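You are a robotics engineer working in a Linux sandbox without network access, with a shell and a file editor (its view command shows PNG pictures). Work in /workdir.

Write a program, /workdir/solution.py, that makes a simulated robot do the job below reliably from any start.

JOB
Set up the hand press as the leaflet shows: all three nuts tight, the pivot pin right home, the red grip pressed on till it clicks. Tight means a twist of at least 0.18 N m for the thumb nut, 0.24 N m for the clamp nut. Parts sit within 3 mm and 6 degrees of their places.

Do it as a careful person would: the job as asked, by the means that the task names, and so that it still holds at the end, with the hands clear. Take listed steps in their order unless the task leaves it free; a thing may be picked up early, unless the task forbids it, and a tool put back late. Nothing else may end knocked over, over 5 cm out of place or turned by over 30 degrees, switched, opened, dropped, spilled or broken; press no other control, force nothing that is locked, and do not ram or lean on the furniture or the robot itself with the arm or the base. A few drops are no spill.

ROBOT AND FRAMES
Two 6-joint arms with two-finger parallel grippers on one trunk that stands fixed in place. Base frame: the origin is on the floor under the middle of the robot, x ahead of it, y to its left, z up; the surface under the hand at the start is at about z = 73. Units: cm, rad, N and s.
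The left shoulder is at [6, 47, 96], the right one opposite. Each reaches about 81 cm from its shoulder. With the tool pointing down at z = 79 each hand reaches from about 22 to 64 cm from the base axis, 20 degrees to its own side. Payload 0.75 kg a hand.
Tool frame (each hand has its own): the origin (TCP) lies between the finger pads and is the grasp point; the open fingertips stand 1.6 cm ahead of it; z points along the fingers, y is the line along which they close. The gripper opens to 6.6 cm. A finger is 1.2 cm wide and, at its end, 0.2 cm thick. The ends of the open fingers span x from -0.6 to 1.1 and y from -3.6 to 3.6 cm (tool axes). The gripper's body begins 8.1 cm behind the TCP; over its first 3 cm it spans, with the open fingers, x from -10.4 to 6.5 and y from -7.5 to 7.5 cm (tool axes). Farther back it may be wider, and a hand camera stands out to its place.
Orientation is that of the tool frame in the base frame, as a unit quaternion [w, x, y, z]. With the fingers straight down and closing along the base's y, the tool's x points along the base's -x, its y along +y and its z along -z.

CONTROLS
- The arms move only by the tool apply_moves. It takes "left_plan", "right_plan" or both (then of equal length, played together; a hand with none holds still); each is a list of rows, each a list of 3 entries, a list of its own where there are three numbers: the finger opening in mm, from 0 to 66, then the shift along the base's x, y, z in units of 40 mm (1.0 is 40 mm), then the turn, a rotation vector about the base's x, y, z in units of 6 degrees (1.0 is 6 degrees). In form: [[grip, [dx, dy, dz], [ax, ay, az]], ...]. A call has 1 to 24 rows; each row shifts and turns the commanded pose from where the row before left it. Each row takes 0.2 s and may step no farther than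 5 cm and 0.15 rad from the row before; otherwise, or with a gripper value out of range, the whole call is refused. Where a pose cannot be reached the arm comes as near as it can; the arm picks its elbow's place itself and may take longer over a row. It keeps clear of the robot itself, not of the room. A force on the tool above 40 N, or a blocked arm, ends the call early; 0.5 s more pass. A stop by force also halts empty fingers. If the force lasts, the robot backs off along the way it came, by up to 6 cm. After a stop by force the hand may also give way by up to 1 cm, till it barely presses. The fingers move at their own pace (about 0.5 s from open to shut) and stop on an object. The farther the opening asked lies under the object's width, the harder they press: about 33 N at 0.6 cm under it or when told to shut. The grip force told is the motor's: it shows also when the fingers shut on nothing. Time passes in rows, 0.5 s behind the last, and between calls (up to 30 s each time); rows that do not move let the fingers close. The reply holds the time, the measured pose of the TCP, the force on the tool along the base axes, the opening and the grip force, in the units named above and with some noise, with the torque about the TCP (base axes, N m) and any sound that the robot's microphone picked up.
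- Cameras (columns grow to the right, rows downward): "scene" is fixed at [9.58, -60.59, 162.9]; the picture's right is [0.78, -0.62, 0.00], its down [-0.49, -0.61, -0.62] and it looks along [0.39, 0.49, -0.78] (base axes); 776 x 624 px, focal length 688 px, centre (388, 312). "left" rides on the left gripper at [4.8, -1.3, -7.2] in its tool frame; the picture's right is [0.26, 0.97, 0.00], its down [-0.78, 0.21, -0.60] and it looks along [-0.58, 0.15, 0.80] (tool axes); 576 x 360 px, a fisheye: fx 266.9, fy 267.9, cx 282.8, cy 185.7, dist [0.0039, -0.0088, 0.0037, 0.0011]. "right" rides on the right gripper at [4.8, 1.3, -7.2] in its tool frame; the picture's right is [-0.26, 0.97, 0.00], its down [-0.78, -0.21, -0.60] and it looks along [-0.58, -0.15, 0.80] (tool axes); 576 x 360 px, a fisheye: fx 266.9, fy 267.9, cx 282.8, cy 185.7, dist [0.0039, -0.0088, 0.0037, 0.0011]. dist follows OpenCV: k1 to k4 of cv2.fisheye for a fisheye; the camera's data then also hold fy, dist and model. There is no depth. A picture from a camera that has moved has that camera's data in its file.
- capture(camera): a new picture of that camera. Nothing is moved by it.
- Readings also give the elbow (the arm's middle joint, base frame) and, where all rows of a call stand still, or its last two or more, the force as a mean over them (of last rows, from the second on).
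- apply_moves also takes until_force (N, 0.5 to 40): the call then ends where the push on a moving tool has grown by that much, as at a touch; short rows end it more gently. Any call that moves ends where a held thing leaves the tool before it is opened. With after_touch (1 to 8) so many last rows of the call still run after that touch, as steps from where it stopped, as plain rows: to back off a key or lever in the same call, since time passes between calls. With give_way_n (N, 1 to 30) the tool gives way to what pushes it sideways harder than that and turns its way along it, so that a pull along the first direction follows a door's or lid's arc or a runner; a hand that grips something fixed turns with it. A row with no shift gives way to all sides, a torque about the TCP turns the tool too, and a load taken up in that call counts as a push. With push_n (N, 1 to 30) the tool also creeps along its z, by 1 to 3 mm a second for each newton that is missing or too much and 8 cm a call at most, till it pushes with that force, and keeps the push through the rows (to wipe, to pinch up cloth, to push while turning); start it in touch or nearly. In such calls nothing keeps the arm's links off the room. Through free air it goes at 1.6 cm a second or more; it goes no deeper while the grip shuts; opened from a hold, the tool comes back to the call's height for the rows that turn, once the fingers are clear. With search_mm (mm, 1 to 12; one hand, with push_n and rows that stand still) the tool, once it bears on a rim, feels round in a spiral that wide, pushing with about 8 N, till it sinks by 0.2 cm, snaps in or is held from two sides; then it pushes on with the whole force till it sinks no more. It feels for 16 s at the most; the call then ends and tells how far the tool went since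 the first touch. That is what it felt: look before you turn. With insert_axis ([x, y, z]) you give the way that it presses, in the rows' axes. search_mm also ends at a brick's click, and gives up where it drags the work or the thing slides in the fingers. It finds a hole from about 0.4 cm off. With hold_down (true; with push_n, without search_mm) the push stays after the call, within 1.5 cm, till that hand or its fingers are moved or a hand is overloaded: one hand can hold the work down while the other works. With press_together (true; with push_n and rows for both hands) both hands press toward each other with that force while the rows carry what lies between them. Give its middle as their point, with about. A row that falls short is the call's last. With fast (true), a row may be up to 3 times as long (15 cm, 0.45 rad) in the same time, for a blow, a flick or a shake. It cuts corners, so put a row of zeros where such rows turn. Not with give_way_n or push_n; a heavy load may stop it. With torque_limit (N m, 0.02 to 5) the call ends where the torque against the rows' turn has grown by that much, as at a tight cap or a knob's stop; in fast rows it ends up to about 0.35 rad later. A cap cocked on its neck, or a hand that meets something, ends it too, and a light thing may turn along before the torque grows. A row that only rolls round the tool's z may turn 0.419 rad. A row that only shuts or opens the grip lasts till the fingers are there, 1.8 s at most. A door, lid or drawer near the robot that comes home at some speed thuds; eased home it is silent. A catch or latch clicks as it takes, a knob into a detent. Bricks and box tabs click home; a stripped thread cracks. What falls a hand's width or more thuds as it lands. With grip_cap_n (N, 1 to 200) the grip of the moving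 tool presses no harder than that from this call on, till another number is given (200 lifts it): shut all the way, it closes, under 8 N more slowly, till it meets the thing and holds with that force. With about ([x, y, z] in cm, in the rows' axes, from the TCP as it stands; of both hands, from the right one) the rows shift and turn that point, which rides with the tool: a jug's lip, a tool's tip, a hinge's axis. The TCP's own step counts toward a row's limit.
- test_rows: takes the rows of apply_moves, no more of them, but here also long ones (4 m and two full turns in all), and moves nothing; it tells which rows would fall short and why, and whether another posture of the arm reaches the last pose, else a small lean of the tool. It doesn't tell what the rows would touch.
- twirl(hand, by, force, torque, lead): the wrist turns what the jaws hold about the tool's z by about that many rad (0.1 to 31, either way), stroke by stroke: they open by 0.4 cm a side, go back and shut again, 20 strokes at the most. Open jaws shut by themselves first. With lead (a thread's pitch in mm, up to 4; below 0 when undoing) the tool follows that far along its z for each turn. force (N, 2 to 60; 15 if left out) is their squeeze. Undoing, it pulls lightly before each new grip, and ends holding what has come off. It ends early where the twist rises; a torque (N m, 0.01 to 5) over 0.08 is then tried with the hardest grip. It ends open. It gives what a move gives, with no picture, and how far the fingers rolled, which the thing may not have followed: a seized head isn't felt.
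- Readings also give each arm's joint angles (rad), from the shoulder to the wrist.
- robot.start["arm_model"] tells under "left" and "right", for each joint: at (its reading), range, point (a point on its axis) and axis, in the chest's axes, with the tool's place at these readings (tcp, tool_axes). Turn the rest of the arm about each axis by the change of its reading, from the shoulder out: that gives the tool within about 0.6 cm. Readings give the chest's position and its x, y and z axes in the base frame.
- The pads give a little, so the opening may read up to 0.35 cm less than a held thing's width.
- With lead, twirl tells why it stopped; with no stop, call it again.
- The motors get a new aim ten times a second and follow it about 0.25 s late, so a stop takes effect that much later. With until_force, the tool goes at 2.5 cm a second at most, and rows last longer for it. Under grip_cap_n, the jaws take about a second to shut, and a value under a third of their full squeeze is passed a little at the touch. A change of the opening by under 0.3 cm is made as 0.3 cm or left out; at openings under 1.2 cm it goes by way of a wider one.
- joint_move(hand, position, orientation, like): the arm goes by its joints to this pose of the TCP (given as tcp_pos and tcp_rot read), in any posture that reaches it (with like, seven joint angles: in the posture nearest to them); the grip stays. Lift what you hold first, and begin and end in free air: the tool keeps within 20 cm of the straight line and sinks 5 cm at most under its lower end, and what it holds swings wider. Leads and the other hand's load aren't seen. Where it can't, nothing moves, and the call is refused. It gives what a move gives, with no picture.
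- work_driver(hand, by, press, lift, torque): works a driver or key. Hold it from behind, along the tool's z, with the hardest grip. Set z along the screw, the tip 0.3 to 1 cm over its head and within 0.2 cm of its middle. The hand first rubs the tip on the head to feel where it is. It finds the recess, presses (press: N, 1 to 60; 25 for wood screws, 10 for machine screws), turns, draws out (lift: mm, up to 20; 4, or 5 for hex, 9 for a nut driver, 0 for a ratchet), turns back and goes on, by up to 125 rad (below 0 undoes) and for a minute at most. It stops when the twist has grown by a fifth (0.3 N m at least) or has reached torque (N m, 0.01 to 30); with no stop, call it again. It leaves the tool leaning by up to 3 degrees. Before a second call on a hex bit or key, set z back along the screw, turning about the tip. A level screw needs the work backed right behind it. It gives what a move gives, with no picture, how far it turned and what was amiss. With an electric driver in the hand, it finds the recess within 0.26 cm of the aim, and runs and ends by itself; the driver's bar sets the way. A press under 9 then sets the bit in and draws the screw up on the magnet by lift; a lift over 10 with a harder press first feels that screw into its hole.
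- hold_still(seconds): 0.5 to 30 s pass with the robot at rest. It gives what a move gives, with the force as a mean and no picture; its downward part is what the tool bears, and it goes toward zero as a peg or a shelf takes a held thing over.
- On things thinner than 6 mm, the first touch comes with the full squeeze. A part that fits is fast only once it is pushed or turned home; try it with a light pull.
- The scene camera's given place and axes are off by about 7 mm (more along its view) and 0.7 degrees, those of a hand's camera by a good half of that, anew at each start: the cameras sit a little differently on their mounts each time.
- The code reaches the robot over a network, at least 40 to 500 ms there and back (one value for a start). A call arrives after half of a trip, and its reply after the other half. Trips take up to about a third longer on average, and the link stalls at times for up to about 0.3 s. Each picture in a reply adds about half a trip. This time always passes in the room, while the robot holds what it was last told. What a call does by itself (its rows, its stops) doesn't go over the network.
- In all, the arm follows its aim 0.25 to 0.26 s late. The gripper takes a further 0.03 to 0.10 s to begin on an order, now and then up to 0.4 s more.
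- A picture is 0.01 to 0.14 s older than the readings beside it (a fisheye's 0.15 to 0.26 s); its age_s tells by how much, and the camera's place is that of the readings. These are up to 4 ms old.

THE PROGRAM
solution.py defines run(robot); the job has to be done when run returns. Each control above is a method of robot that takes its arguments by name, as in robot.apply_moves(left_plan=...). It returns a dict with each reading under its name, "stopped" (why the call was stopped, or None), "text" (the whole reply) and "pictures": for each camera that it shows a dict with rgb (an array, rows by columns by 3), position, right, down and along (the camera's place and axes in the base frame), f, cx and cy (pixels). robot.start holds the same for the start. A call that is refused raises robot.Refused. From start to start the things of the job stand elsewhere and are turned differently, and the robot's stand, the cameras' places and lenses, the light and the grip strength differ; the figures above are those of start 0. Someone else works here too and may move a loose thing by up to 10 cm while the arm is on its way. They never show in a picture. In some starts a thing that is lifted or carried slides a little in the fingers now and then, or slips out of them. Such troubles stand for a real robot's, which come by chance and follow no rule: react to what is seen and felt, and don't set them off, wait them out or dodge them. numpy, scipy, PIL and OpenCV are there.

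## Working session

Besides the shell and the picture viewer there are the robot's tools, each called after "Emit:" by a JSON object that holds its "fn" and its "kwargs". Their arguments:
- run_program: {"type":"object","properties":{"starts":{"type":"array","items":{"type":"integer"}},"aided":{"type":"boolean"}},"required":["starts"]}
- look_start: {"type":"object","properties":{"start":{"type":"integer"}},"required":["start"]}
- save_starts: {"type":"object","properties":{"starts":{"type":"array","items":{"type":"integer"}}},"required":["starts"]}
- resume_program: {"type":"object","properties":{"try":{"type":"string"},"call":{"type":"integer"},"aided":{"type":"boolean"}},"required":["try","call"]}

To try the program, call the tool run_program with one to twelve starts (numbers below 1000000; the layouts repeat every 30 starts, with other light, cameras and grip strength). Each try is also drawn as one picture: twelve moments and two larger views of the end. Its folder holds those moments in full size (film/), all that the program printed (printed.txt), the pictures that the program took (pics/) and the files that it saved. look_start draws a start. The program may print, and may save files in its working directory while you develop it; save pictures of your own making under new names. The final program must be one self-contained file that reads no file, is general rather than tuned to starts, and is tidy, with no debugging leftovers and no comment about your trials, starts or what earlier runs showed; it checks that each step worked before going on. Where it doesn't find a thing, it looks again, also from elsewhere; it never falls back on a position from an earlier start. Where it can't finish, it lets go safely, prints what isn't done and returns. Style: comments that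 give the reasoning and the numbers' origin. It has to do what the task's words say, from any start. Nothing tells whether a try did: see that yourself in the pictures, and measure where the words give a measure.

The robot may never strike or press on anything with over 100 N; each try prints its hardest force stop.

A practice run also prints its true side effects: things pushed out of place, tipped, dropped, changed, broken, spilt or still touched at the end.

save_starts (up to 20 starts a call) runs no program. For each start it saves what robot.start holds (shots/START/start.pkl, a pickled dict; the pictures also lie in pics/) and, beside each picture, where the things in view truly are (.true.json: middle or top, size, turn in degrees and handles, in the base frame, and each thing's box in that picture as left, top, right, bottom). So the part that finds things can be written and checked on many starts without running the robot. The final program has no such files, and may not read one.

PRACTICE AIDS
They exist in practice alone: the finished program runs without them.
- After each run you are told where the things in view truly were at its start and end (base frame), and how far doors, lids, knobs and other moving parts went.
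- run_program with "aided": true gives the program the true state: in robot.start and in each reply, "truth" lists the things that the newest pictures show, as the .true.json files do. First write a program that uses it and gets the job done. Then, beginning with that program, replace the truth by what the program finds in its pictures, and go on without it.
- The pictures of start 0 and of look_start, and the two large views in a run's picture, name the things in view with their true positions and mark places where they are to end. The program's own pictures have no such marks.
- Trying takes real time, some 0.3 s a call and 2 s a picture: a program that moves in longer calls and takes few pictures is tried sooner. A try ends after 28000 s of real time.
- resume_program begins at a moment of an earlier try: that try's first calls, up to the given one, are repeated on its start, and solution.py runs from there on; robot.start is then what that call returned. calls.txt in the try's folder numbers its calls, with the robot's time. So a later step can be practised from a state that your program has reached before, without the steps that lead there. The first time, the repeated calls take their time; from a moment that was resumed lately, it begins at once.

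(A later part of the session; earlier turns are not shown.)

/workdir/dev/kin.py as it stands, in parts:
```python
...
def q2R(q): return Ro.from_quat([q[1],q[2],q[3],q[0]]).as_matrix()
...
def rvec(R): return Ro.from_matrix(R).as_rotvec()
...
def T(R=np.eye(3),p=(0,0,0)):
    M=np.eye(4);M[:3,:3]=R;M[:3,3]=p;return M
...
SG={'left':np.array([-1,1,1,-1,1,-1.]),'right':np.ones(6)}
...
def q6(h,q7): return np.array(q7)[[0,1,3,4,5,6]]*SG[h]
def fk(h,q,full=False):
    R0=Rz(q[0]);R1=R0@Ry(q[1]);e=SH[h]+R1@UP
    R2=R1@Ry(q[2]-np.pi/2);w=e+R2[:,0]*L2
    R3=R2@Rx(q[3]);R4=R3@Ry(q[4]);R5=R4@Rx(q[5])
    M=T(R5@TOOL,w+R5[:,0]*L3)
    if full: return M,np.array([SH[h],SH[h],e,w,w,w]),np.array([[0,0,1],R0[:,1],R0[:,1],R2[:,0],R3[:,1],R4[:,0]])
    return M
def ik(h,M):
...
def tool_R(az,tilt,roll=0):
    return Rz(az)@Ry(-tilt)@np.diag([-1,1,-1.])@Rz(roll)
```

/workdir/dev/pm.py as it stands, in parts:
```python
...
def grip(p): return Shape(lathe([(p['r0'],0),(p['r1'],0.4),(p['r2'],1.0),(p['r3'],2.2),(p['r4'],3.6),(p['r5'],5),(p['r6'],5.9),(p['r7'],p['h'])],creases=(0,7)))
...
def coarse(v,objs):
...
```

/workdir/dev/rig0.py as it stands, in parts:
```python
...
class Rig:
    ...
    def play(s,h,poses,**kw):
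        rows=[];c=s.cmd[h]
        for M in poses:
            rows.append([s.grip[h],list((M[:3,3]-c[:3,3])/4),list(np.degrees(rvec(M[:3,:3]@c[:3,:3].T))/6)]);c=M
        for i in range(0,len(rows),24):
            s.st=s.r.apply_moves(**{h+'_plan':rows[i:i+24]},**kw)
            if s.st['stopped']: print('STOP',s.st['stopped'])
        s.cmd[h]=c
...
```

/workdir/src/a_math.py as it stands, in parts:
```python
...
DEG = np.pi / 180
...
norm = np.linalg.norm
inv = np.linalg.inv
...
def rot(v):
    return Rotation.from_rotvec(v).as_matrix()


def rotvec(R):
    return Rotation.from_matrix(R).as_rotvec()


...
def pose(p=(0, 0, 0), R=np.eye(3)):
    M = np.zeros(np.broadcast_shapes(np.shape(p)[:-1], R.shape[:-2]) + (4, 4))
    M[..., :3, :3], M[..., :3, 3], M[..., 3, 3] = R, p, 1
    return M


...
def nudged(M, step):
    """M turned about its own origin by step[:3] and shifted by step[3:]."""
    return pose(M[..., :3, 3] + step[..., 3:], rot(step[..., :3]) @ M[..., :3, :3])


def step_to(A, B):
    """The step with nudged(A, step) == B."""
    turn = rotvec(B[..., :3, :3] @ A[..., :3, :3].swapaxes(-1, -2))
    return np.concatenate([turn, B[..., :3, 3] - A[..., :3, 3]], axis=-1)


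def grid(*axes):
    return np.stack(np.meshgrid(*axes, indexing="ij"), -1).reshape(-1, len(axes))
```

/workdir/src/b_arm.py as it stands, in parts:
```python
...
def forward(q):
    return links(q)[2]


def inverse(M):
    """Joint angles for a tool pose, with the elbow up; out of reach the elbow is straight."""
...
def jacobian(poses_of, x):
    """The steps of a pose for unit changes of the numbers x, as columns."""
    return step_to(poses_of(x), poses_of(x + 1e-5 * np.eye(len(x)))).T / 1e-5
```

View /workdir/tmp/a.jpg

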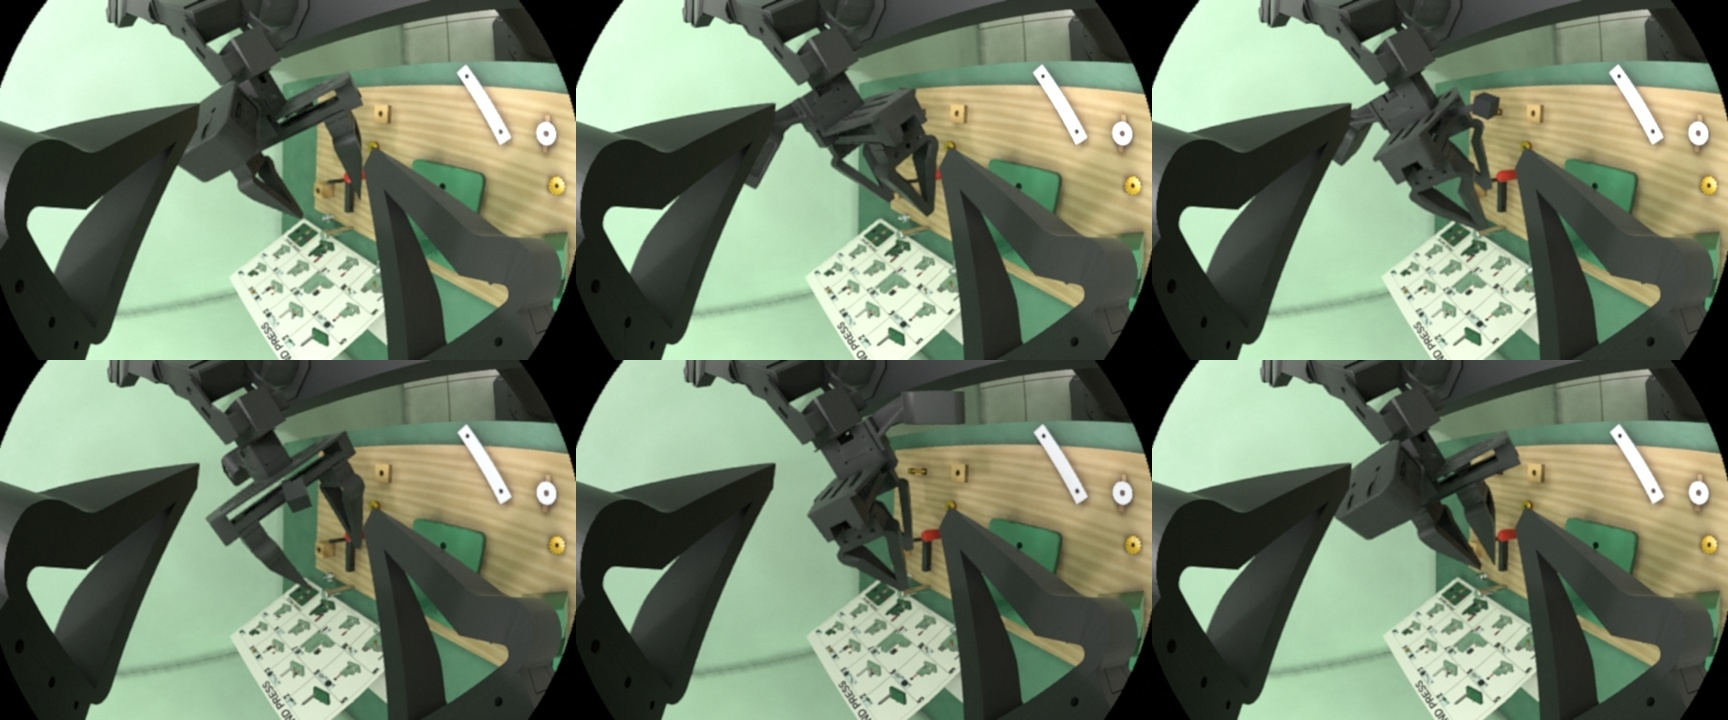

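```bash
cd /workdir/dev && cat > carve.py <<'EOF'
import pickle
exec(open('/workdir/src/a_math.py').read());exec(open('/workdir/src/b_arm.py').read())
np.set_printoptions(precision=2,suppress=True,linewidth=200)
MOUNT={'left':pose([4.837,-1.277,-7.237],rot([-0.5437,-0.4183,1.2648])),'right':pose([4.837,1.26,-7.215],rot([-0.4481,-0.5825,1.7599]))}
SH={'left':pose([6,47,96]),'right':pose([6,-47,96])}
L=pickle.load(open('../runs/004_start0/log.pkl','rb'));PAR,O,V=pickle.load(open('../tmp/V2.pkl','rb'))
def rd(p): return pose(p['position'],rot(rotvec(np.array([p['right'],p['down'],p['along']]).T)))
tool=lambda h,q,e:nudged(SH[h],e[...,6:12])@forward(q+e[...,:6])
cam=lambda h,q,e:tool(h,q,e)@nudged(MOUNT[h],e[...,12:])
qof=lambda h,C:inverse(inv(SH[h])@C@inv(MOUNT[h]))
E={}
for h in SH:
    e=np.zeros(18);P=np.diag(np.array([.05]*6+[.01]*3+[.5]*3+[.007]*3+[.4]*3)**-2)
    for it in range(4):
        H=P.copy();g=-P@e;R=[]
        for i in V:
            if L[i]['cam']!=h: continue
            C,info,read=V[i];q=qof(h,read);J=jacobian(lambda x:cam(h,q,x),e);r=step_to(cam(h,q,e),C);R.append(r)
            W=inv(inv(info+1e-3*np.eye(6))+np.diag([.001**2]*3+[.03**2]*3));H+=J.T@W@J;g+=J.T@W@r
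        e=e+np.linalg.solve(H,g)
    E[h]=e;s=np.sqrt(np.diag(inv(H)));k=np.r_[[1/DEG]*9,1,1,1,[1/DEG]*3,1,1,1];print(h,e*k,'\n sd',s*k,np.median(np.abs(R),0)*k[6:12])
def px(p,C,P):
    x=(P-C[:3,3])@C[:3,:3];r=np.maximum(norm(x[:,:2],axis=1),1e-9)[:,None];t=np.arctan2(r,x[:,2:]);u=np.minimum(t*t,2.2);k=p['dist']
    return x[:,:2]/r*t*(1+u*(k[0]+u*(k[1]+u*(k[2]+u*k[3]))))*[p['f'],p['fy']]+[p['cx']-.3,p['cy']-.6]
views=[]
for l in pickle.load(open('../runs/008_start0/log.pkl','rb')):
    if l['cam']!='left': continue
    st=l['st'];w=st['right_tcp_rot'];M=pose(st['right_tcp_pos'],Rotation.from_quat(w[1:]+w[:1]).as_matrix())
    views.append((l['pic'],inv(tool('right',inverse(inv(SH['right'])@M),E['right']))@cam('left',qof('left',rd(l['pic'])),E['left']),st['right_gripper_width']))
for l in pickle.load(open('../runs/005_start0/log.pkl','rb')):
    h=l['cam']
    if h!='scene': views.append((l['pic'],nudged(MOUNT[h],E[h][12:]),l['st'][h+'_gripper_width']))
print([v[2] for v in views]);pickle.dump(views,open('../tmp/gv.pkl','wb'))
def carve(P,finger):
    n=np.zeros(len(P))
    for p,C,w in views:
        bg=cv2.erode((p['rgb'].max(2)>105).astype(np.uint8),np.ones((3,3)))
        for s in (1,-1) if finger else (1,):
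            u=np.round(px(p,C,(P+Y*w/2*finger)*[1,s,1])).astype(int);k=(u>=0).all(1)&(u<[576,360]).all(1)
            n[k]+=bg[u[k,1],u[k,0]]
    return P[n<1]
def show(P,s,lo,hi,z):
    ims=[]
    for a in (0,1):
        im=np.full((int((hi[2]-lo[2])*z),int((hi[a]-lo[a])*z),3),255,np.uint8)
        for u in np.unique(P[:,[a,2]],axis=0):
            c=(u-[lo[a],lo[2]])*z;cv2.rectangle(im,tuple((c-s*z/2).astype(int)),tuple((c+s*z/2).astype(int)),(150,150,150),-1)
        for k in range(lo[a],hi[a]): im[:,int((k-lo[a])*z)]=(0,0,255) if k%5==0 else (220,200,200)
        for k in range(lo[2],hi[2]): im[int((k-lo[2])*z)]=(0,0,255) if k%5==0 else (220,200,200)
        ims.append(im)
    return np.hstack(ims)
F=carve(grid(np.arange(-5,5,.1),np.arange(-1,4,.1),np.arange(-9,3,.1)),1)
B=carve(grid(np.arange(-12,8,.3),np.arange(-9,9,.3),np.arange(-24,0,.3)),0)
cv2.imwrite('../tmp/a.png',np.hstack([show(F,.1,(-5,-1,-9),(5,4,3),48),show(B,.3,(-12,-9,-24),(8,9,0),24)]))
EOF
OMP_NUM_THREADS=1 python3 carve.py
```

```text
left [ 1.06  0.08 -0.27 -3.46  1.96  1.05 -0.2  -0.05  0.04  0.54  0.24 -0.1   0.1  -0.27  0.02 -0.37  0.06  0.14] 
 sd [0.56 0.11 0.07 0.02 0.03 0.4  0.05 0.04 0.56 0.03 0.02 0.05 0.02 0.02 0.4  0.01 0.03 0.02] [0.04 0.06 0.04 0.01 0.02 0.03]
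right [ 0.62 -0.02 -0.09 -1.88 -0.81 -1.37 -0.1   0.04  0.02 -0.35  0.19  0.01 -0.01  0.19 -0.03 -0.16 -0.04 -0.03] 
 sd [0.56 0.06 0.04 0.02 0.02 0.4  0.02 0.03 0.56 0.02 0.02 0.03 0.02 0.02 0.4  0.01 0.03 0.02] [0.03 0.05 0.03 0.01 0.01 0.02]
[6.6, 6.6, 6.6, 6.6, 6.6, 1.51, 1.51, 1.51, 1.51, 1.51, 6.6, 6.6, 4.39, 4.39, 2.21, 2.21, 0.0, 0.0]
```

View /workdir/tmp/a.png

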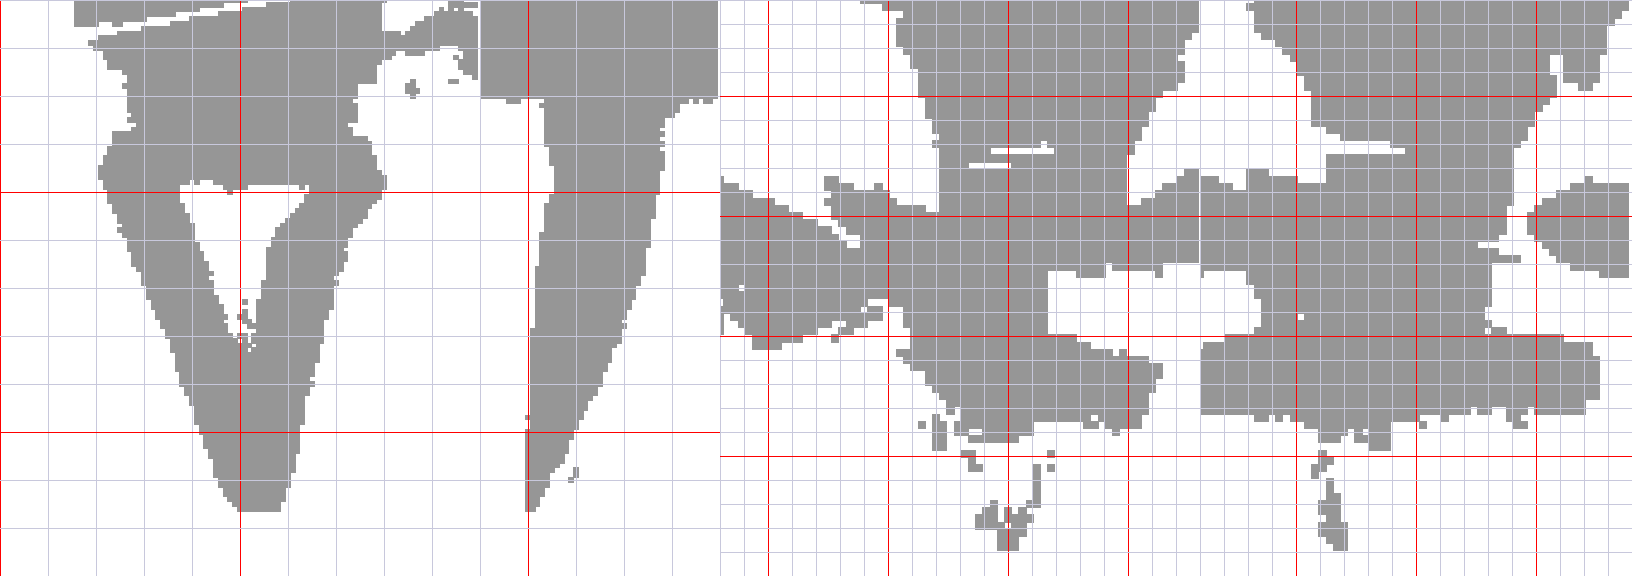

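```bash
cd /workdir
cat > solution.py <<'EOF'
import sys;sys.path.insert(0,'/workdir/dev')
from rig0 import *
def quat(R):
    q=Ro.from_matrix(R).as_quat();return [float(x) for x in (q[3],*q[:3])]
def run(robot):
    g=Rig(robot);K=[]
    def jm(h,M):
        q=ik(h,M)*SG[h]
        g.st=robot.joint_move(hand=h,position=M[:3,3].tolist(),orientation=quat(M[:3,:3]),like=np.insert(q,2,0).tolist());g.cmd[h]=M
    A={'left':T(tool_R(-1.2,0.6),[46,12,91]),'right':T(tool_R(0.0,0.3),[58,-52,84])}
    for h in SH: jm(h,T(p=[0,0,5])@A[h])
    def both(Q):
        pl={}
        for h in SH:
            rows=[]
            for q in Q[h]:
                M=fk(h,q);c=g.cmd[h]
                rows.append([g.grip[h],list((M[:3,3]-c[:3,3])/4),list(np.degrees(rvec(M[:3,:3]@c[:3,:3].T))/6)]);g.cmd[h]=M
            pl[h+'_plan']=rows
        g.st=robot.apply_moves(**pl)
    rng=np.random.default_rng(0);B=np.radians([.3,1.5,.8,.6,.6,.6])*[1,1,-1,1,-1,1]
    alt=lambda n,a,k=1:np.repeat(a*np.linspace(1,0,n)*(-1)**np.arange(n),k)
    for name,pat in [('none',[0,0]),('6',alt(6,1.3)),('12',alt(12,1.3)),('6x2',alt(6,1.3,2)),('12x2',alt(12,1.2,2))]:
        E=[]
        for k in range(4):
            G={h:T(p=rng.uniform(-1,1,3))@A[h]@T(rot(rng.normal(size=3)*.04)) for h in SH};e=[]
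            err=lambda:np.concatenate([(g.read(h)[:3,3]-G[h][:3,3])*10 for h in SH])
            for it in range(4):
                both({h:[ik(h,g.cmd[h])+ik(h,G[h])-ik(h,g.read(h))+p*B for p in [0,*pat]] for h in SH});e.append(err())
            g.st=robot.hold_still(seconds=3);e.append(err()-e[-1]);E.append(e)
        print(name);print(np.sqrt(np.mean(np.square(E),0)))
    h='right';g.grip[h]=0;g.play(h,[g.cmd[h]]);M=T(p=[0,0,-12])@A[h]
    g.play(h,[T(p=[0,0,-z])@A[h] for z in range(13)]+[M]*2)
    for d in [(0,0,0),(0,.5,0),(0,1,0),(0,2,0),(0,0,0),(0,-1,0),(0,-2,0),(0,0,0),(-1,0,0),(0,0,0),(1,0,0)]:
        g.play(h,[T(p=d)@M]*4)
        print(d,g.read(h)[:3,3]-M[:3,3],g.st[h+'_wrist_force'],g.st[h+'_ft_torque'],np.degrees(ik(h,g.cmd[h])-ik(h,g.read(h))))
    g.play(h,[T(p=[0,0,z])@M for z in (3,6,9)])
EOF
```

```text
(no output)
```

Emit:
{"fn": "run_program", "kwargs": {"starts": [2]}}

```text
start 2: the program crashed; ended at 37 s after 23 calls; force stops 0; side effects: none; picture: runs/009_start2/film.png
truly, at the start (base frame, cm): lower die middle [42.0, -48.9, 74.2], turned 176.0 degrees; guide fence middle [31.4, -4.1, 74.5], turned 97.0 degrees; square spacer middle [49.3, 10.8, 76.6], turned -13.0 degrees; press head middle [50.4, 25.5, 78.2], turned -157.0 degrees; thick washer middle [29.5, 8.5, 74.9], turned -90.0 degrees; return spring middle [52.6, -17.5, 75.0], turned 82.0 degrees; press ram middle [56.7, -24.3, 78.5], turned -79.0 degrees; press lever middle [48.3, -31.8, 77.6], turned -85.0 degrees; pivot pin middle [29.5, -36.1, 75.5], turned -44.0 degrees; thumb nut middle [44.0, 4.1, 74.5], turned 33.0 degrees; thumb nut middle [42.7, -19.7, 74.5], turned -106.0 degrees; clamp nut middle [34.0, 16.8, 74.9], turned -31.0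 degrees; lever grip middle [36.4, -27.0, 77.1], turned -139.0 degrees; press base middle [45.5, -7.5, 82.5], turned -90.0 degrees; press work board middle [40.5, -7.5, 75.4], turned -90.0 degrees
truly, at the end (base frame, cm): lower die middle [42.0, -48.9, 74.2], turned 176.0 degrees; guide fence middle [31.4, -4.1, 74.5], turned 97.0 degrees; square spacer middle [49.3, 10.8, 76.6], turned -13.0 degrees; press head middle [50.4, 25.5, 78.2], turned -157.0 degrees; thick washer middle [29.5, 8.5, 74.9], turned -90.0 degrees; return spring middle [52.6, -17.5, 75.0], turned 82.0 degrees; press ram middle [56.7, -24.3, 78.5], turned -79.0 degrees; press lever middle [48.3, -31.8, 77.6], turned -85.0 degrees; pivot pin middle [29.5, -36.1, 75.5], turned -44.0 degrees; thumb nut middle [44.0, 4.1, 74.5], turned 33.0 degrees; thumb nut middle [42.7, -19.7, 74.5], turned -106.0 degrees; clamp nut middle [34.0, 16.8, 74.9], turned -31.0 degrees; lever grip middle [36.4, -27.0, 77.1], turned -139.0 degrees; leaflet middle [73.6, -35.8, 86.3], turned -82.0 degrees; press base middle [45.5, -7.5, 82.5], turned -90.0 degrees; press work board middle [40.5, -7.5, 75.4], turned -90.0 degrees
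none
[[ 1.55  2.61 11.89  3.06  1.01  4.2 ]
 [ 0.74  1.    5.43  0.36  0.29  0.69]
 [ 1.03  1.21  1.96  0.47  0.51  1.26]
 [ 0.85  1.34  1.53  0.43  0.37  1.34]
 [ 0.42  0.64  1.22  0.46  0.25  0.51]]
Traceback (most recent call last):
  File "solution.py", line 29, in run
    both({h:[ik(h,g.cmd[h])+ik(h,G[h])-ik(h,g.read(h))+p*B for p in [0,*pat]] for h in SH});e.append(err())
    ~~~~^^^^^^^^^^^^^^^^^^^^^^^^^^^^^^^^^^^^^^^^^^^^^^^^^^^^^^^^^^^^^^^^^^^^^^^^^^^^^^^^^^^
  File "solution.py", line 20, in both
    g.st=robot.apply_moves(**pl)
         ~~~~~~~~~~~~~~~~~^^^^^^
Refused: row 1 steps farther than a row can; nothing moved
```

```bash
cd /workdir && python3 - <<'EOF'
s=open('solution.py').read()
s=s.replace("[.3,1.5,.8,.6,.6,.6]","[.3,1.0,.8,.6,.6,.6]").replace("('none',[0,0]),","").replace("jm(h,T(p=[0,0,5])@A[h])","jm(h,T(p=[0,0,2])@A[h])").replace("for p in [0,*pat]]","for p in [0,*pat][-24:]]").replace("rng.uniform(-1,1,3)","rng.uniform(-.7,.7,3)").replace("*.04))","*.02))")
open('solution.py','w').write(s)
EOF
```

```text
(no output)
```

Emit:
{"fn": "run_program", "kwargs": {"starts": [2]}}

```text
start 2: the program ran to its end; ended at 301 s after 96 calls; force stops 1, the hardest at 61 N; side effects: none; picture: runs/010_start2/film.png
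truly, at the start (base frame, cm): lower die middle [42.0, -48.9, 74.2], turned 176.0 degrees; guide fence middle [31.4, -4.1, 74.5], turned 97.0 degrees; square spacer middle [49.3, 10.8, 76.6], turned -13.0 degrees; press head middle [50.4, 25.5, 78.2], turned -157.0 degrees; thick washer middle [29.5, 8.5, 74.9], turned -90.0 degrees; return spring middle [52.6, -17.5, 75.0], turned 82.0 degrees; press ram middle [56.7, -24.3, 78.5], turned -79.0 degrees; press lever middle [48.3, -31.8, 77.6], turned -85.0 degrees; pivot pin middle [29.5, -36.1, 75.5], turned -44.0 degrees; thumb nut middle [44.0, 4.1, 74.5], turned 33.0 degrees; thumb nut middle [42.7, -19.7, 74.5], turned -106.0 degrees; clamp nut middle [34.0, 16.8, 74.9], turned -31.0 degrees; lever grip middle [36.4, -27.0, 77.1], turned -139.0 degrees; press base middle [45.5, -7.5, 82.5], turned -90.0 degrees; press work board middle [40.5, -7.5, 75.4], turned -90.0 degrees
truly, at the end (base frame, cm): lower die middle [42.0, -48.9, 74.2], turned 176.0 degrees; guide fence middle [31.4, -4.1, 74.5], turned 97.0 degrees; square spacer middle [49.3, 10.8, 76.6], turned -13.0 degrees; press head middle [50.4, 25.5, 78.2], turned -157.0 degrees; thick washer middle [29.5, 8.5, 74.9], turned -90.0 degrees; return spring middle [52.6, -17.5, 75.0], turned 82.0 degrees; press ram middle [56.7, -24.3, 78.5], turned -79.0 degrees; press lever middle [48.3, -31.8, 77.6], turned -85.0 degrees; pivot pin middle [29.5, -36.1, 75.5], turned -44.0 degrees; thumb nut middle [44.0, 4.1, 74.5], turned 33.0 degrees; thumb nut middle [42.7, -19.7, 74.5], turned -106.0 degrees; clamp nut middle [34.0, 16.8, 74.9], turned -31.0 degrees; lever grip middle [36.4, -27.0, 77.1], turned -139.0 degrees; leaflet middle [73.6, -35.8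, 86.3], turned -82.0 degrees; press base middle [45.5, -7.5, 82.5], turned -90.0 degrees; press work board middle [40.5, -7.5, 75.4], turned -90.0 degrees
6
[[0.78 1.14 2.52 0.71 0.46 4.52]
 [0.55 0.9  2.31 1.91 0.72 4.02]
 [0.53 0.74 1.68 0.74 0.91 2.02]
 [0.64 0.41 2.14 0.81 0.64 1.42]
 [0.4  0.32 0.45 0.25 0.22 0.74]]
12
[[1.16 0.96 6.23 0.97 0.93 4.35]
 [0.61 0.9  1.78 0.58 0.71 0.65]
 [0.53 0.7  0.72 0.76 0.46 0.74]
 [0.74 0.89 1.64 0.59 0.79 1.1 ]
 [0.18 0.12 0.39 0.27 0.1  0.33]]
6x2
[[1.19 0.64 2.22 0.87 0.87 2.66]
 [1.52 0.54 1.11 0.53 0.49 0.49]
 [1.05 0.74 1.63 1.08 0.77 1.  ]
 [1.06 0.43 0.87 1.24 0.71 0.9 ]
 [0.19 0.13 0.37 0.45 0.23 0.57]]
12x2
[[0.91 0.96 1.17 1.15 0.84 1.5 ]
 [0.96 1.06 1.24 1.02 0.4  1.51]
 [1.02 1.12 1.78 0.93 0.44 1.5 ]
 [0.51 1.18 2.07 1.43 0.44 1.14]
 [0.11 0.17 0.29 0.35 0.07 0.42]]
STOP stopped in row 14 (right hand): the force on the tool passed its limit at 61 N (the readings are from after the stop); the commanded pose is now the measured one
(0, 0, 0) [-0.32  0.05  2.83] [-0.6, 0.1, 1.0] [-0.03, 0.16, 0.03] [-0.07  4.22 -1.54  0.63 -2.71 -0.69]
(0, 0.5, 0) [-0.33  0.17  2.8 ] [-0.1, -1.7, 2.2] [0.07, 0.22, 0.02] [ 0.39  4.15 -1.45  0.36 -2.74 -0.12]
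(0, 1, 0) [-0.23  0.86  2.79] [5.0, -1.2, 1.8] [0.0, 0.35, -0.01] [ 0.16  4.06 -1.32  0.37 -2.67 -0.11]
(0, 2, 0) [-0.23  1.01  2.8 ] [5.8, -5.6, 3.6] [0.02, 0.37, -0.01] [ 1.03  4.01 -1.17  0.61 -2.75  0.12]
(0, 0, 0) [-0.25  0.44  2.81] [3.5, 2.1, 1.0] [0.04, 0.14, -0.02] [-0.45  4.22 -1.64  0.32 -2.39 -0.81]
(0, -1, 0) [-0.38 -0.83  2.81] [-6.5, 0.6, 1.0] [-0.06, -0.28, -0.03] [-0.15  4.36 -1.96  0.42 -2.21 -0.71]
(0, -2, 0) [-0.43 -1.8   2.9 ] [-7.9, 1.2, 1.5] [-0.1, -0.23, 0.04] [-0.21  4.52 -2.05  0.74 -2.36 -0.94]
(0, 0, 0) [-0.24 -0.04  2.88] [4.2, -1.7, 0.1] [0.08, 0.2, -0.04] [ 0.08  4.16 -1.27  0.33 -2.94 -0.31]
(-1, 0, 0) [-0.83  0.    2.82] [14.7, -1.1, -0.9] [0.01, 0.16, 0.05] [-0.05  3.75 -0.54  0.59 -2.77 -0.66]
(0, 0, 0) [-0.28 -0.02  3.17] [-10.7, 0.5, 3.5] [-0.03, -0.27, -0.02] [ 0.03  4.75 -1.89  0.44 -2.43 -0.43]
(1, 0, 0) [0.6  0.07 3.12] [-11.7, 1.0, 3.7] [0.01, -0.19, -0.02] [-0.06  4.81 -2.31  0.41 -2.06 -0.48]
```

```bash
cd /workdir/dev && cat > /tmp/k.py <<'EOF'
import sys;sys.path.insert(0,'/workdir/dev')
from rig0 import *
K=pickle.load(open('/workdir/runs/008_start0/K.pkl','rb'))
Q=np.array([ik(h,T(q2R(st[h+'_tcp_rot']),st[h+'_tcp_pos'])) for h,tag,C,st in K if h=='right']);Q2=np.array([q6(h,st[h+'_joint angles']) for h,tag,C,st in K if h=='right'])
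print('phase',np.abs(np.exp(1j*Q*4096).mean(0)),np.abs(np.exp(1j*Q2*4096).mean(0)),np.degrees((Q-Q2).std(0)))
P=np.array([st['left_tcp_pos'] for h,tag,C,st in K if tag=='r']);print(P.T)
print(np.array([st['left_joint angles'] for h,tag,C,st in K if tag=='r']).T[[0,1,5],:20]*1000)
print(np.array([st['left_tcp_rot'] for h,tag,C,st in K if tag=='r']).T[:,:20]*1000)
L=pickle.load(open('/workdir/runs/008_start0/log.pkl','rb'))
print(np.array([np.r_[l['pic']['position'],l['st']['left_tcp_pos'],l['pic']['along']*100] for l in L if l['cam']=='left']))
EOF
python3 /tmp/k.py; cat ../runs/007_start1/printed.txt; sed -n 1,30p ../runs/006_start1/solution.py
```

```text
phase [0.03 0.18 0.21 0.23 0.06 0.21] [0.15 0.12 0.21 0.21 0.13 0.07] [0.04 0.04 0.05 0.24 0.08 0.26]
[[39.95 39.95 39.95 39.95 39.95 39.95 39.95 39.95 39.95 39.95 39.95 39.95 39.96 39.96 39.96 39.96 39.96 39.96 39.96 39.96 39.96 39.96 39.96 39.96 39.96 39.96 39.96 39.96 39.96 39.96]
 [44.56 44.56 44.56 44.56 44.57 44.57 44.57 44.57 44.57 44.57 44.57 44.57 44.57 44.57 44.57 44.57 44.57 44.57 44.57 44.57 44.57 44.57 44.57 44.57 44.57 44.57 44.57 44.57 44.57 44.57]
 [98.9  98.9  98.9  98.9  98.9  98.9  98.9  98.9  98.9  98.9  98.9  98.9  98.9  98.9  98.9  98.9  98.9  98.9  98.9  98.91 98.91 98.91 98.91 98.91 98.91 98.91 98.91 98.91 98.91 98.91]]
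[[  77.   77.   77.   77.   77.   77.   77.   77.   77.   77.   77.   77.   77.   77.   77.   77.   77.   77.   77.   77.]
 [-138. -138. -138. -138. -138. -138. -138. -138. -138. -138. -138. -138. -138. -138. -138. -138. -138. -138. -138. -138.]
 [1134. 1134. 1134. 1134. 1134. 1134. 1134. 1134. 1134. 1134. 1134. 1134. 1134. 1134. 1134. 1134. 1134. 1134. 1134. 1134.]]
[[ 85.  85.  85.  85.  85.  85.  85.  85.  85.  85.  85.  85.  85.  85.  85.  85.  85.  85.  85.  85.]
 [  0.   0.   0.   0.   0.   0.   0.   0.   0.   0.   0.   0.   0.   0.   0.   0.   0.   0.   0.   0.]
 [996. 996. 996. 996. 996. 996. 996. 996. 996. 996. 996. 996. 996. 996. 996. 996. 996. 996. 996. 996.]
 [ -2.  -2.  -2.  -2.  -2.  -2.  -2.  -2.  -2.  -2.  -2.  -2.  -2.  -2.  -2.  -2.  -2.  -2.  -2.  -2.]]
[[ 34.44  12.52 115.57  36.66   5.18 111.24  28.34 -82.38 -49.09]
 [ 34.43  12.53 115.6   36.68   5.21 111.29  28.41 -82.4  -49.03]
 [ 34.43  12.57 115.65  36.68   5.23 111.33  28.44 -82.46 -48.9 ]
 [ 34.41  12.62 115.73  36.69   5.26 111.41  28.61 -82.48 -48.78]
 [ 34.4   12.64 115.78  36.66   5.28 111.46  28.69 -82.51 -48.69]
 [ 34.38  12.66 115.84  36.66   5.3  111.53  28.76 -82.54 -48.59]
 [ 34.38  12.67 115.87  36.66   5.31 111.56  28.79 -82.56 -48.54]
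 [ 34.37  12.68 115.89  36.63   5.33 111.61  28.83 -82.57 -48.49]
 [ 34.36  12.71 115.96  36.62   5.34 111.7   28.94 -82.61 -48.35]
 [ 34.35  12.72 116.    36.62   5.35 111.74  28.98 -82.63 -48.28]]
1 mean [-0.09  0.22  9.3  -0.81 -0.36 -0.46] [-0.19  1.01  3.94  0.64 -0.33 -0.05] sd [0.59 0.93 0.26 0.02 0.03 0.05] [0.71 0.99 1.52 0.06 0.17 0.05]
5 mean [ 0.19  0.25  9.1  -0.79 -0.4  -0.47] [-0.47  0.45  3.76  0.61 -0.34 -0.  ] sd [0.33 0.51 0.31 0.02 0.05 0.05] [0.43 0.56 1.15 0.03 0.13 0.06]
20 mean [-0.08  0.17  9.49 -0.79 -0.35 -0.42] [-0.45  0.41  4.49  0.6  -0.37 -0.04] sd [0.19 0.35 0.87 0.02 0.11 0.05] [0.36 0.68 0.9  0.04 0.12 0.  ]
5roll mean [ 0.05 -0.05 10.77 -0.67 -0.52 -0.84] [-0.   -0.13  6.3   0.53 -0.39 -0.23] sd [0.14 0.67 0.58 0.12 0.1  0.16] [0.46 0.54 0.93 0.03 0.11 0.15]
5still mean [-0.15  0.07 10.24 -0.8  -0.46 -0.62] [-0.05  0.06  6.51  0.46 -0.47  0.01] sd [0.28 0.59 1.11 0.09 0.16 0.05] [0.5  0.63 1.29 0.01 0.16 0.05]
20roll mean [-0.24  0.24  9.66 -0.67 -0.31 -0.7 ] [-0.37  0.26  5.73  0.49 -0.36 -0.07] sd [0.31 0.32 0.9  0.11 0.2  0.14] [0.48 0.25 1.22 0.05 0.1  0.07]
creep 0 mean [-1.23 -0.93  9.09 -0.87 -0.17 -0.64] [-4.01  0.68  3.75  0.58  0.31 -0.09] sd [0.57 0.16 0.84 0.04 0.17 0.01] [0.28 0.13 0.35 0.03 0.07 0.  ]
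creep 0.7 mean [-1.04 -0.65  8.64 -0.85 -0.23 -0.62] [-3.59  0.53  3.94  0.5   0.02 -0.18] sd [0.4  0.38 0.64 0.06 0.11 0.08] [0.64 0.21 0.49 0.03 0.1  0.1 ]
creep 1.5 mean [-0.94 -0.78  8.6  -0.76 -0.28 -0.75] [-3.37  0.6   3.81  0.51  0.07 -0.12] sd [0.27 0.35 0.54 0.12 0.13 0.16] [0.53 0.14 0.51 0.07 0.16 0.07]
creep 3 mean [-0.83 -0.92  8.74 -0.69 -0.33 -0.88] [-3.59  0.32  3.71  0.59  0.09 -0.03] sd [0.52 0.35 0.64 0.11 0.11 0.15] [0.32 0.22 0.28 0.05 0.08 0.13]
import sys;sys.path.insert(0,'/workdir/dev')
from rig0 import *
def run(robot):
    g=Rig(robot);t0=time.time();print('begin',time.strftime('%X'))
    A={'left':T(tool_R(-0.75,0.6),[42,12,95]),'right':T(tool_R(0.75,0.6),[42,-12,95])}
    for h in SH: g.jgo(h,A[h])
    Q={h:ik(h,A[h]) for h in SH};R=[]
    def both(offs):
        pl={}
        for h in SH:
            rows=[]
            for o in offs:
                M=fk(h,Q[h]+np.radians(o)*np.array([.6,.6,-1,1,1,-1]));c=g.cmd[h]
                rows.append([g.grip[h],list((M[:3,3]-c[:3,3])/4),list(np.degrees(rvec(M[:3,:3]@c[:3,:3].T))/6)]);g.cmd[h]=M
            pl[h+'_plan']=rows
        g.st=robot.apply_moves(**pl)
        R.append((o,g.st['time_s'],{h:(np.degrees(ik(h,g.read(h))-ik(h,g.cmd[h])),np.degrees(g.q(h)-ik(h,g.cmd[h])),np.degrees(ik(h,g.read(h))-Q[h]),g.st[h+'_wrist_force'],g.st[h+'_ft_torque']) for h in SH}))
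    both(np.linspace(0,4,12))
    for o in np.arange(4,5.51,.1): both([o])
    both(np.linspace(5.5,1,24))
    for o in np.arange(1,-3,-.5): both(np.linspace(o,o-.5,6)[1:])
    for i in range(4): both([-3])
    pickle.dump(R,open('R.pkl','wb'))
    for o,t,d in R: print(round(o,1),d['right'][2],d['left'][2])
    print(robot.test_rows(right_plan=[[66,[10,0,0],[0,0,0]]])['text'])
```

```bash
cd /workdir && head -22 runs/006_start1/printed.txt
```

```text
begin 09:36:41
4.0 [ 2.11  1.73 -3.03  4.87  3.54 -4.96] [ 2.83  1.62 -3.77  1.23  4.24 -1.05]
4.0 [ 2.12  1.77 -3.14  4.85  3.61 -4.94] [ 2.84  1.6  -3.72  1.36  4.09 -1.25]
4.1 [ 2.15  1.76 -3.12  4.75  3.49 -4.84] [ 3.    1.62 -3.8   1.33  4.19 -0.94]
4.2 [ 2.19  2.   -3.66  5.55  4.28 -5.63] [ 2.97  1.88 -4.14  1.43  4.66 -1.34]
4.3 [ 2.2   2.1  -3.71  5.62  4.33 -5.67] [ 3.13  1.88 -4.13  1.34  4.64 -1.23]
4.4 [ 2.21  2.12 -3.72  5.78  4.28 -5.76] [ 3.16  1.97 -4.27  1.29  4.81 -1.31]
4.5 [ 2.26  2.1  -3.67  5.93  4.21 -5.82] [ 3.13  1.95 -4.27  2.27  4.8  -2.21]
4.6 [ 2.38  2.14 -3.7   5.82  4.2  -5.63] [ 3.13  1.96 -4.32  2.27  4.84 -2.2 ]
4.7 [ 2.42  2.18 -3.81  5.71  4.3  -5.77] [ 3.33  2.03 -4.41  2.14  4.85 -2.03]
4.8 [ 2.58  2.34 -4.06  5.67  4.5  -5.69] [ 3.36  2.07 -4.5   2.28  4.92 -2.09]
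4.9 [ 2.58  2.46 -4.27  6.16  4.86 -6.26] [ 3.39  2.28 -4.83  3.03  5.38 -2.94]
5.0 [ 2.64  2.5  -4.35  6.16  4.92 -6.3 ] [ 3.38  2.27 -4.83  2.87  5.34 -2.84]
5.1 [ 2.65  2.55 -4.4   6.15  4.92 -6.29] [ 3.49  2.29 -4.91  2.59  5.34 -2.56]
5.2 [ 2.74  2.48 -4.29  6.18  4.72 -6.23] [ 3.74  2.34 -5.07  2.36  5.44 -2.16]
5.3 [ 2.8   2.55 -4.54  6.99  5.38 -7.15] [ 3.73  2.56 -5.38  3.38  5.78 -3.18]
5.4 [ 2.82  2.57 -4.59  6.93  5.39 -6.97] [ 3.7   2.62 -5.52  3.57  5.93 -3.36]
5.5 [ 2.82  2.62 -4.66  6.93  5.41 -6.97] [ 3.66  2.61 -5.47  3.74  5.8  -3.64]
1.0 [ 0.31  1.98 -0.92  2.59  1.1  -2.7 ] [ 1.03  1.91 -1.72 -1.2   1.89  1.3 ]
0.5 [-0.17  1.63 -0.29  2.73  0.23 -2.95] [ 0.78  1.71 -1.63 -1.3   1.99  1.44]
0.0 [-0.27  1.43 -0.1   1.48  0.2  -1.41] [ 0.56  1.44 -0.97 -2.19  1.23  2.3 ]
-0.5 [-0.51  1.02  0.53  0.87 -0.37 -0.99] [ 0.29  1.01 -0.33 -2.82  0.47  2.8 ]
```

```bash
cd /workdir/dev && cat > /tmp/k.py <<'EOF'
import sys;sys.path.insert(0,'/workdir/dev')
from rig0 import *
K=pickle.load(open('/workdir/runs/008_start0/K.pkl','rb'))
D=[]
for h,tag,C,st in K:
    if h=='right':
        A=fk(h,q6(h,st[h+'_joint angles']));B=T(q2R(st[h+'_tcp_rot']),st[h+'_tcp_pos']);D.append(np.r_[(A-B)[:3,3]*10,np.degrees(rvec(A[:3,:3]@B[:3,:3].T))])
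print(np.mean(D,0),np.std(D,0))
R=pickle.load(open('/workdir/runs/006_start1/R.pkl','rb'))
for o,t,d in R[:17]: print(round(o,1),t,*[d[h][1]+o*np.array([.6,.6,-1,1,1,-1]) for h in SH])
EOF
python3 /tmp/k.py
```

```text
[-0.06  0.03  0.07 -0.02  0.05  0.04] [0.25 0.25 0.32 0.06 0.06 0.07]
4.0 7.0 [ 2.84  1.58 -3.73  1.34  4.27 -1.2 ] [ 2.15  1.76 -3.1   4.85  3.7  -4.93]
4.0 7.8 [ 2.84  1.58 -3.79  1.34  4.27 -1.2 ] [ 2.15  1.76 -3.22  4.85  3.7  -4.93]
4.1 8.7 [ 2.95  1.7  -3.79  1.34  4.27 -0.97] [ 2.15  1.76 -3.22  4.85  3.7  -4.93]
4.2 9.5 [ 2.95  1.87 -4.19  1.46  4.79 -1.32] [ 2.15  1.98 -3.62  5.76  4.27 -5.9 ]
4.3 10.3 [ 3.12  1.98 -4.19  1.46  4.79 -1.32] [ 2.15  2.1  -3.62  5.76  4.27 -5.9 ]
4.4 11.1 [ 3.12  1.98 -4.31  1.46  4.79 -1.32] [ 2.26  2.1  -3.73  5.76  4.27 -5.79]
4.5 11.9 [ 3.12  1.98 -4.31  2.26  4.79 -2.12] [ 2.26  2.1  -3.73  5.76  4.27 -5.62]
4.6 12.7 [ 3.12  1.98 -4.31  2.26  4.79 -2.12] [ 2.44  2.16 -3.79  5.65  4.27 -5.39]
4.7 13.6 [ 3.35  2.1  -4.42  2.26  4.79 -2.12] [ 2.44  2.16 -3.79  5.65  4.27 -5.9 ]
4.8 14.3 [ 3.35  2.1  -4.42  2.26  4.9  -2.  ] [ 2.55  2.39 -4.02  5.76  4.5  -5.79]
4.9 15.3 [ 3.35  2.27 -4.82  3.06  5.42 -2.98] [ 2.55  2.5  -4.31  6.16  4.9  -6.42]
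5.0 16.1 [ 3.35  2.27 -4.82  2.83  5.42 -2.86] [ 2.67  2.5  -4.31  6.16  4.9  -6.42]
5.1 16.9 [ 3.47  2.27 -4.94  2.77  5.42 -2.69] [ 2.67  2.5  -4.31  6.16  4.9  -6.42]
5.2 17.7 [ 3.64  2.39 -5.    2.55  5.42 -2.29] [ 2.78  2.5  -4.42  6.16  4.9  -6.19]
5.3 18.5 [ 3.75  2.56 -5.4   3.35  5.88 -3.21] [ 2.78  2.56 -4.59  7.08  5.42 -7.22]
5.4 19.3 [ 3.75  2.56 -5.51  3.46  5.99 -3.26] [ 2.78  2.56 -4.59  7.08  5.42 -7.22]
5.5 20.1 [ 3.75  2.56 -5.51  3.46  5.99 -3.26] [ 2.78  2.67 -4.71  7.08  5.48 -7.22]
```

```bash
cd /workdir
python3 - <<'EOF'
import pickle,cv2,numpy as np
I=[]
for s in range(0,30,2):
    d=pickle.load(open(f'/workdir/shots/{s}/start.pkl','rb'))
    I.append(cv2.resize(d['pictures']['scene']['rgb'][...,::-1],(349,281),interpolation=cv2.INTER_AREA))
cv2.imwrite('/workdir/tmp/a.jpg',np.vstack([np.hstack(I[i:i+5]) for i in (0,5,10)]))
EOF
```

```text
(no output)
```

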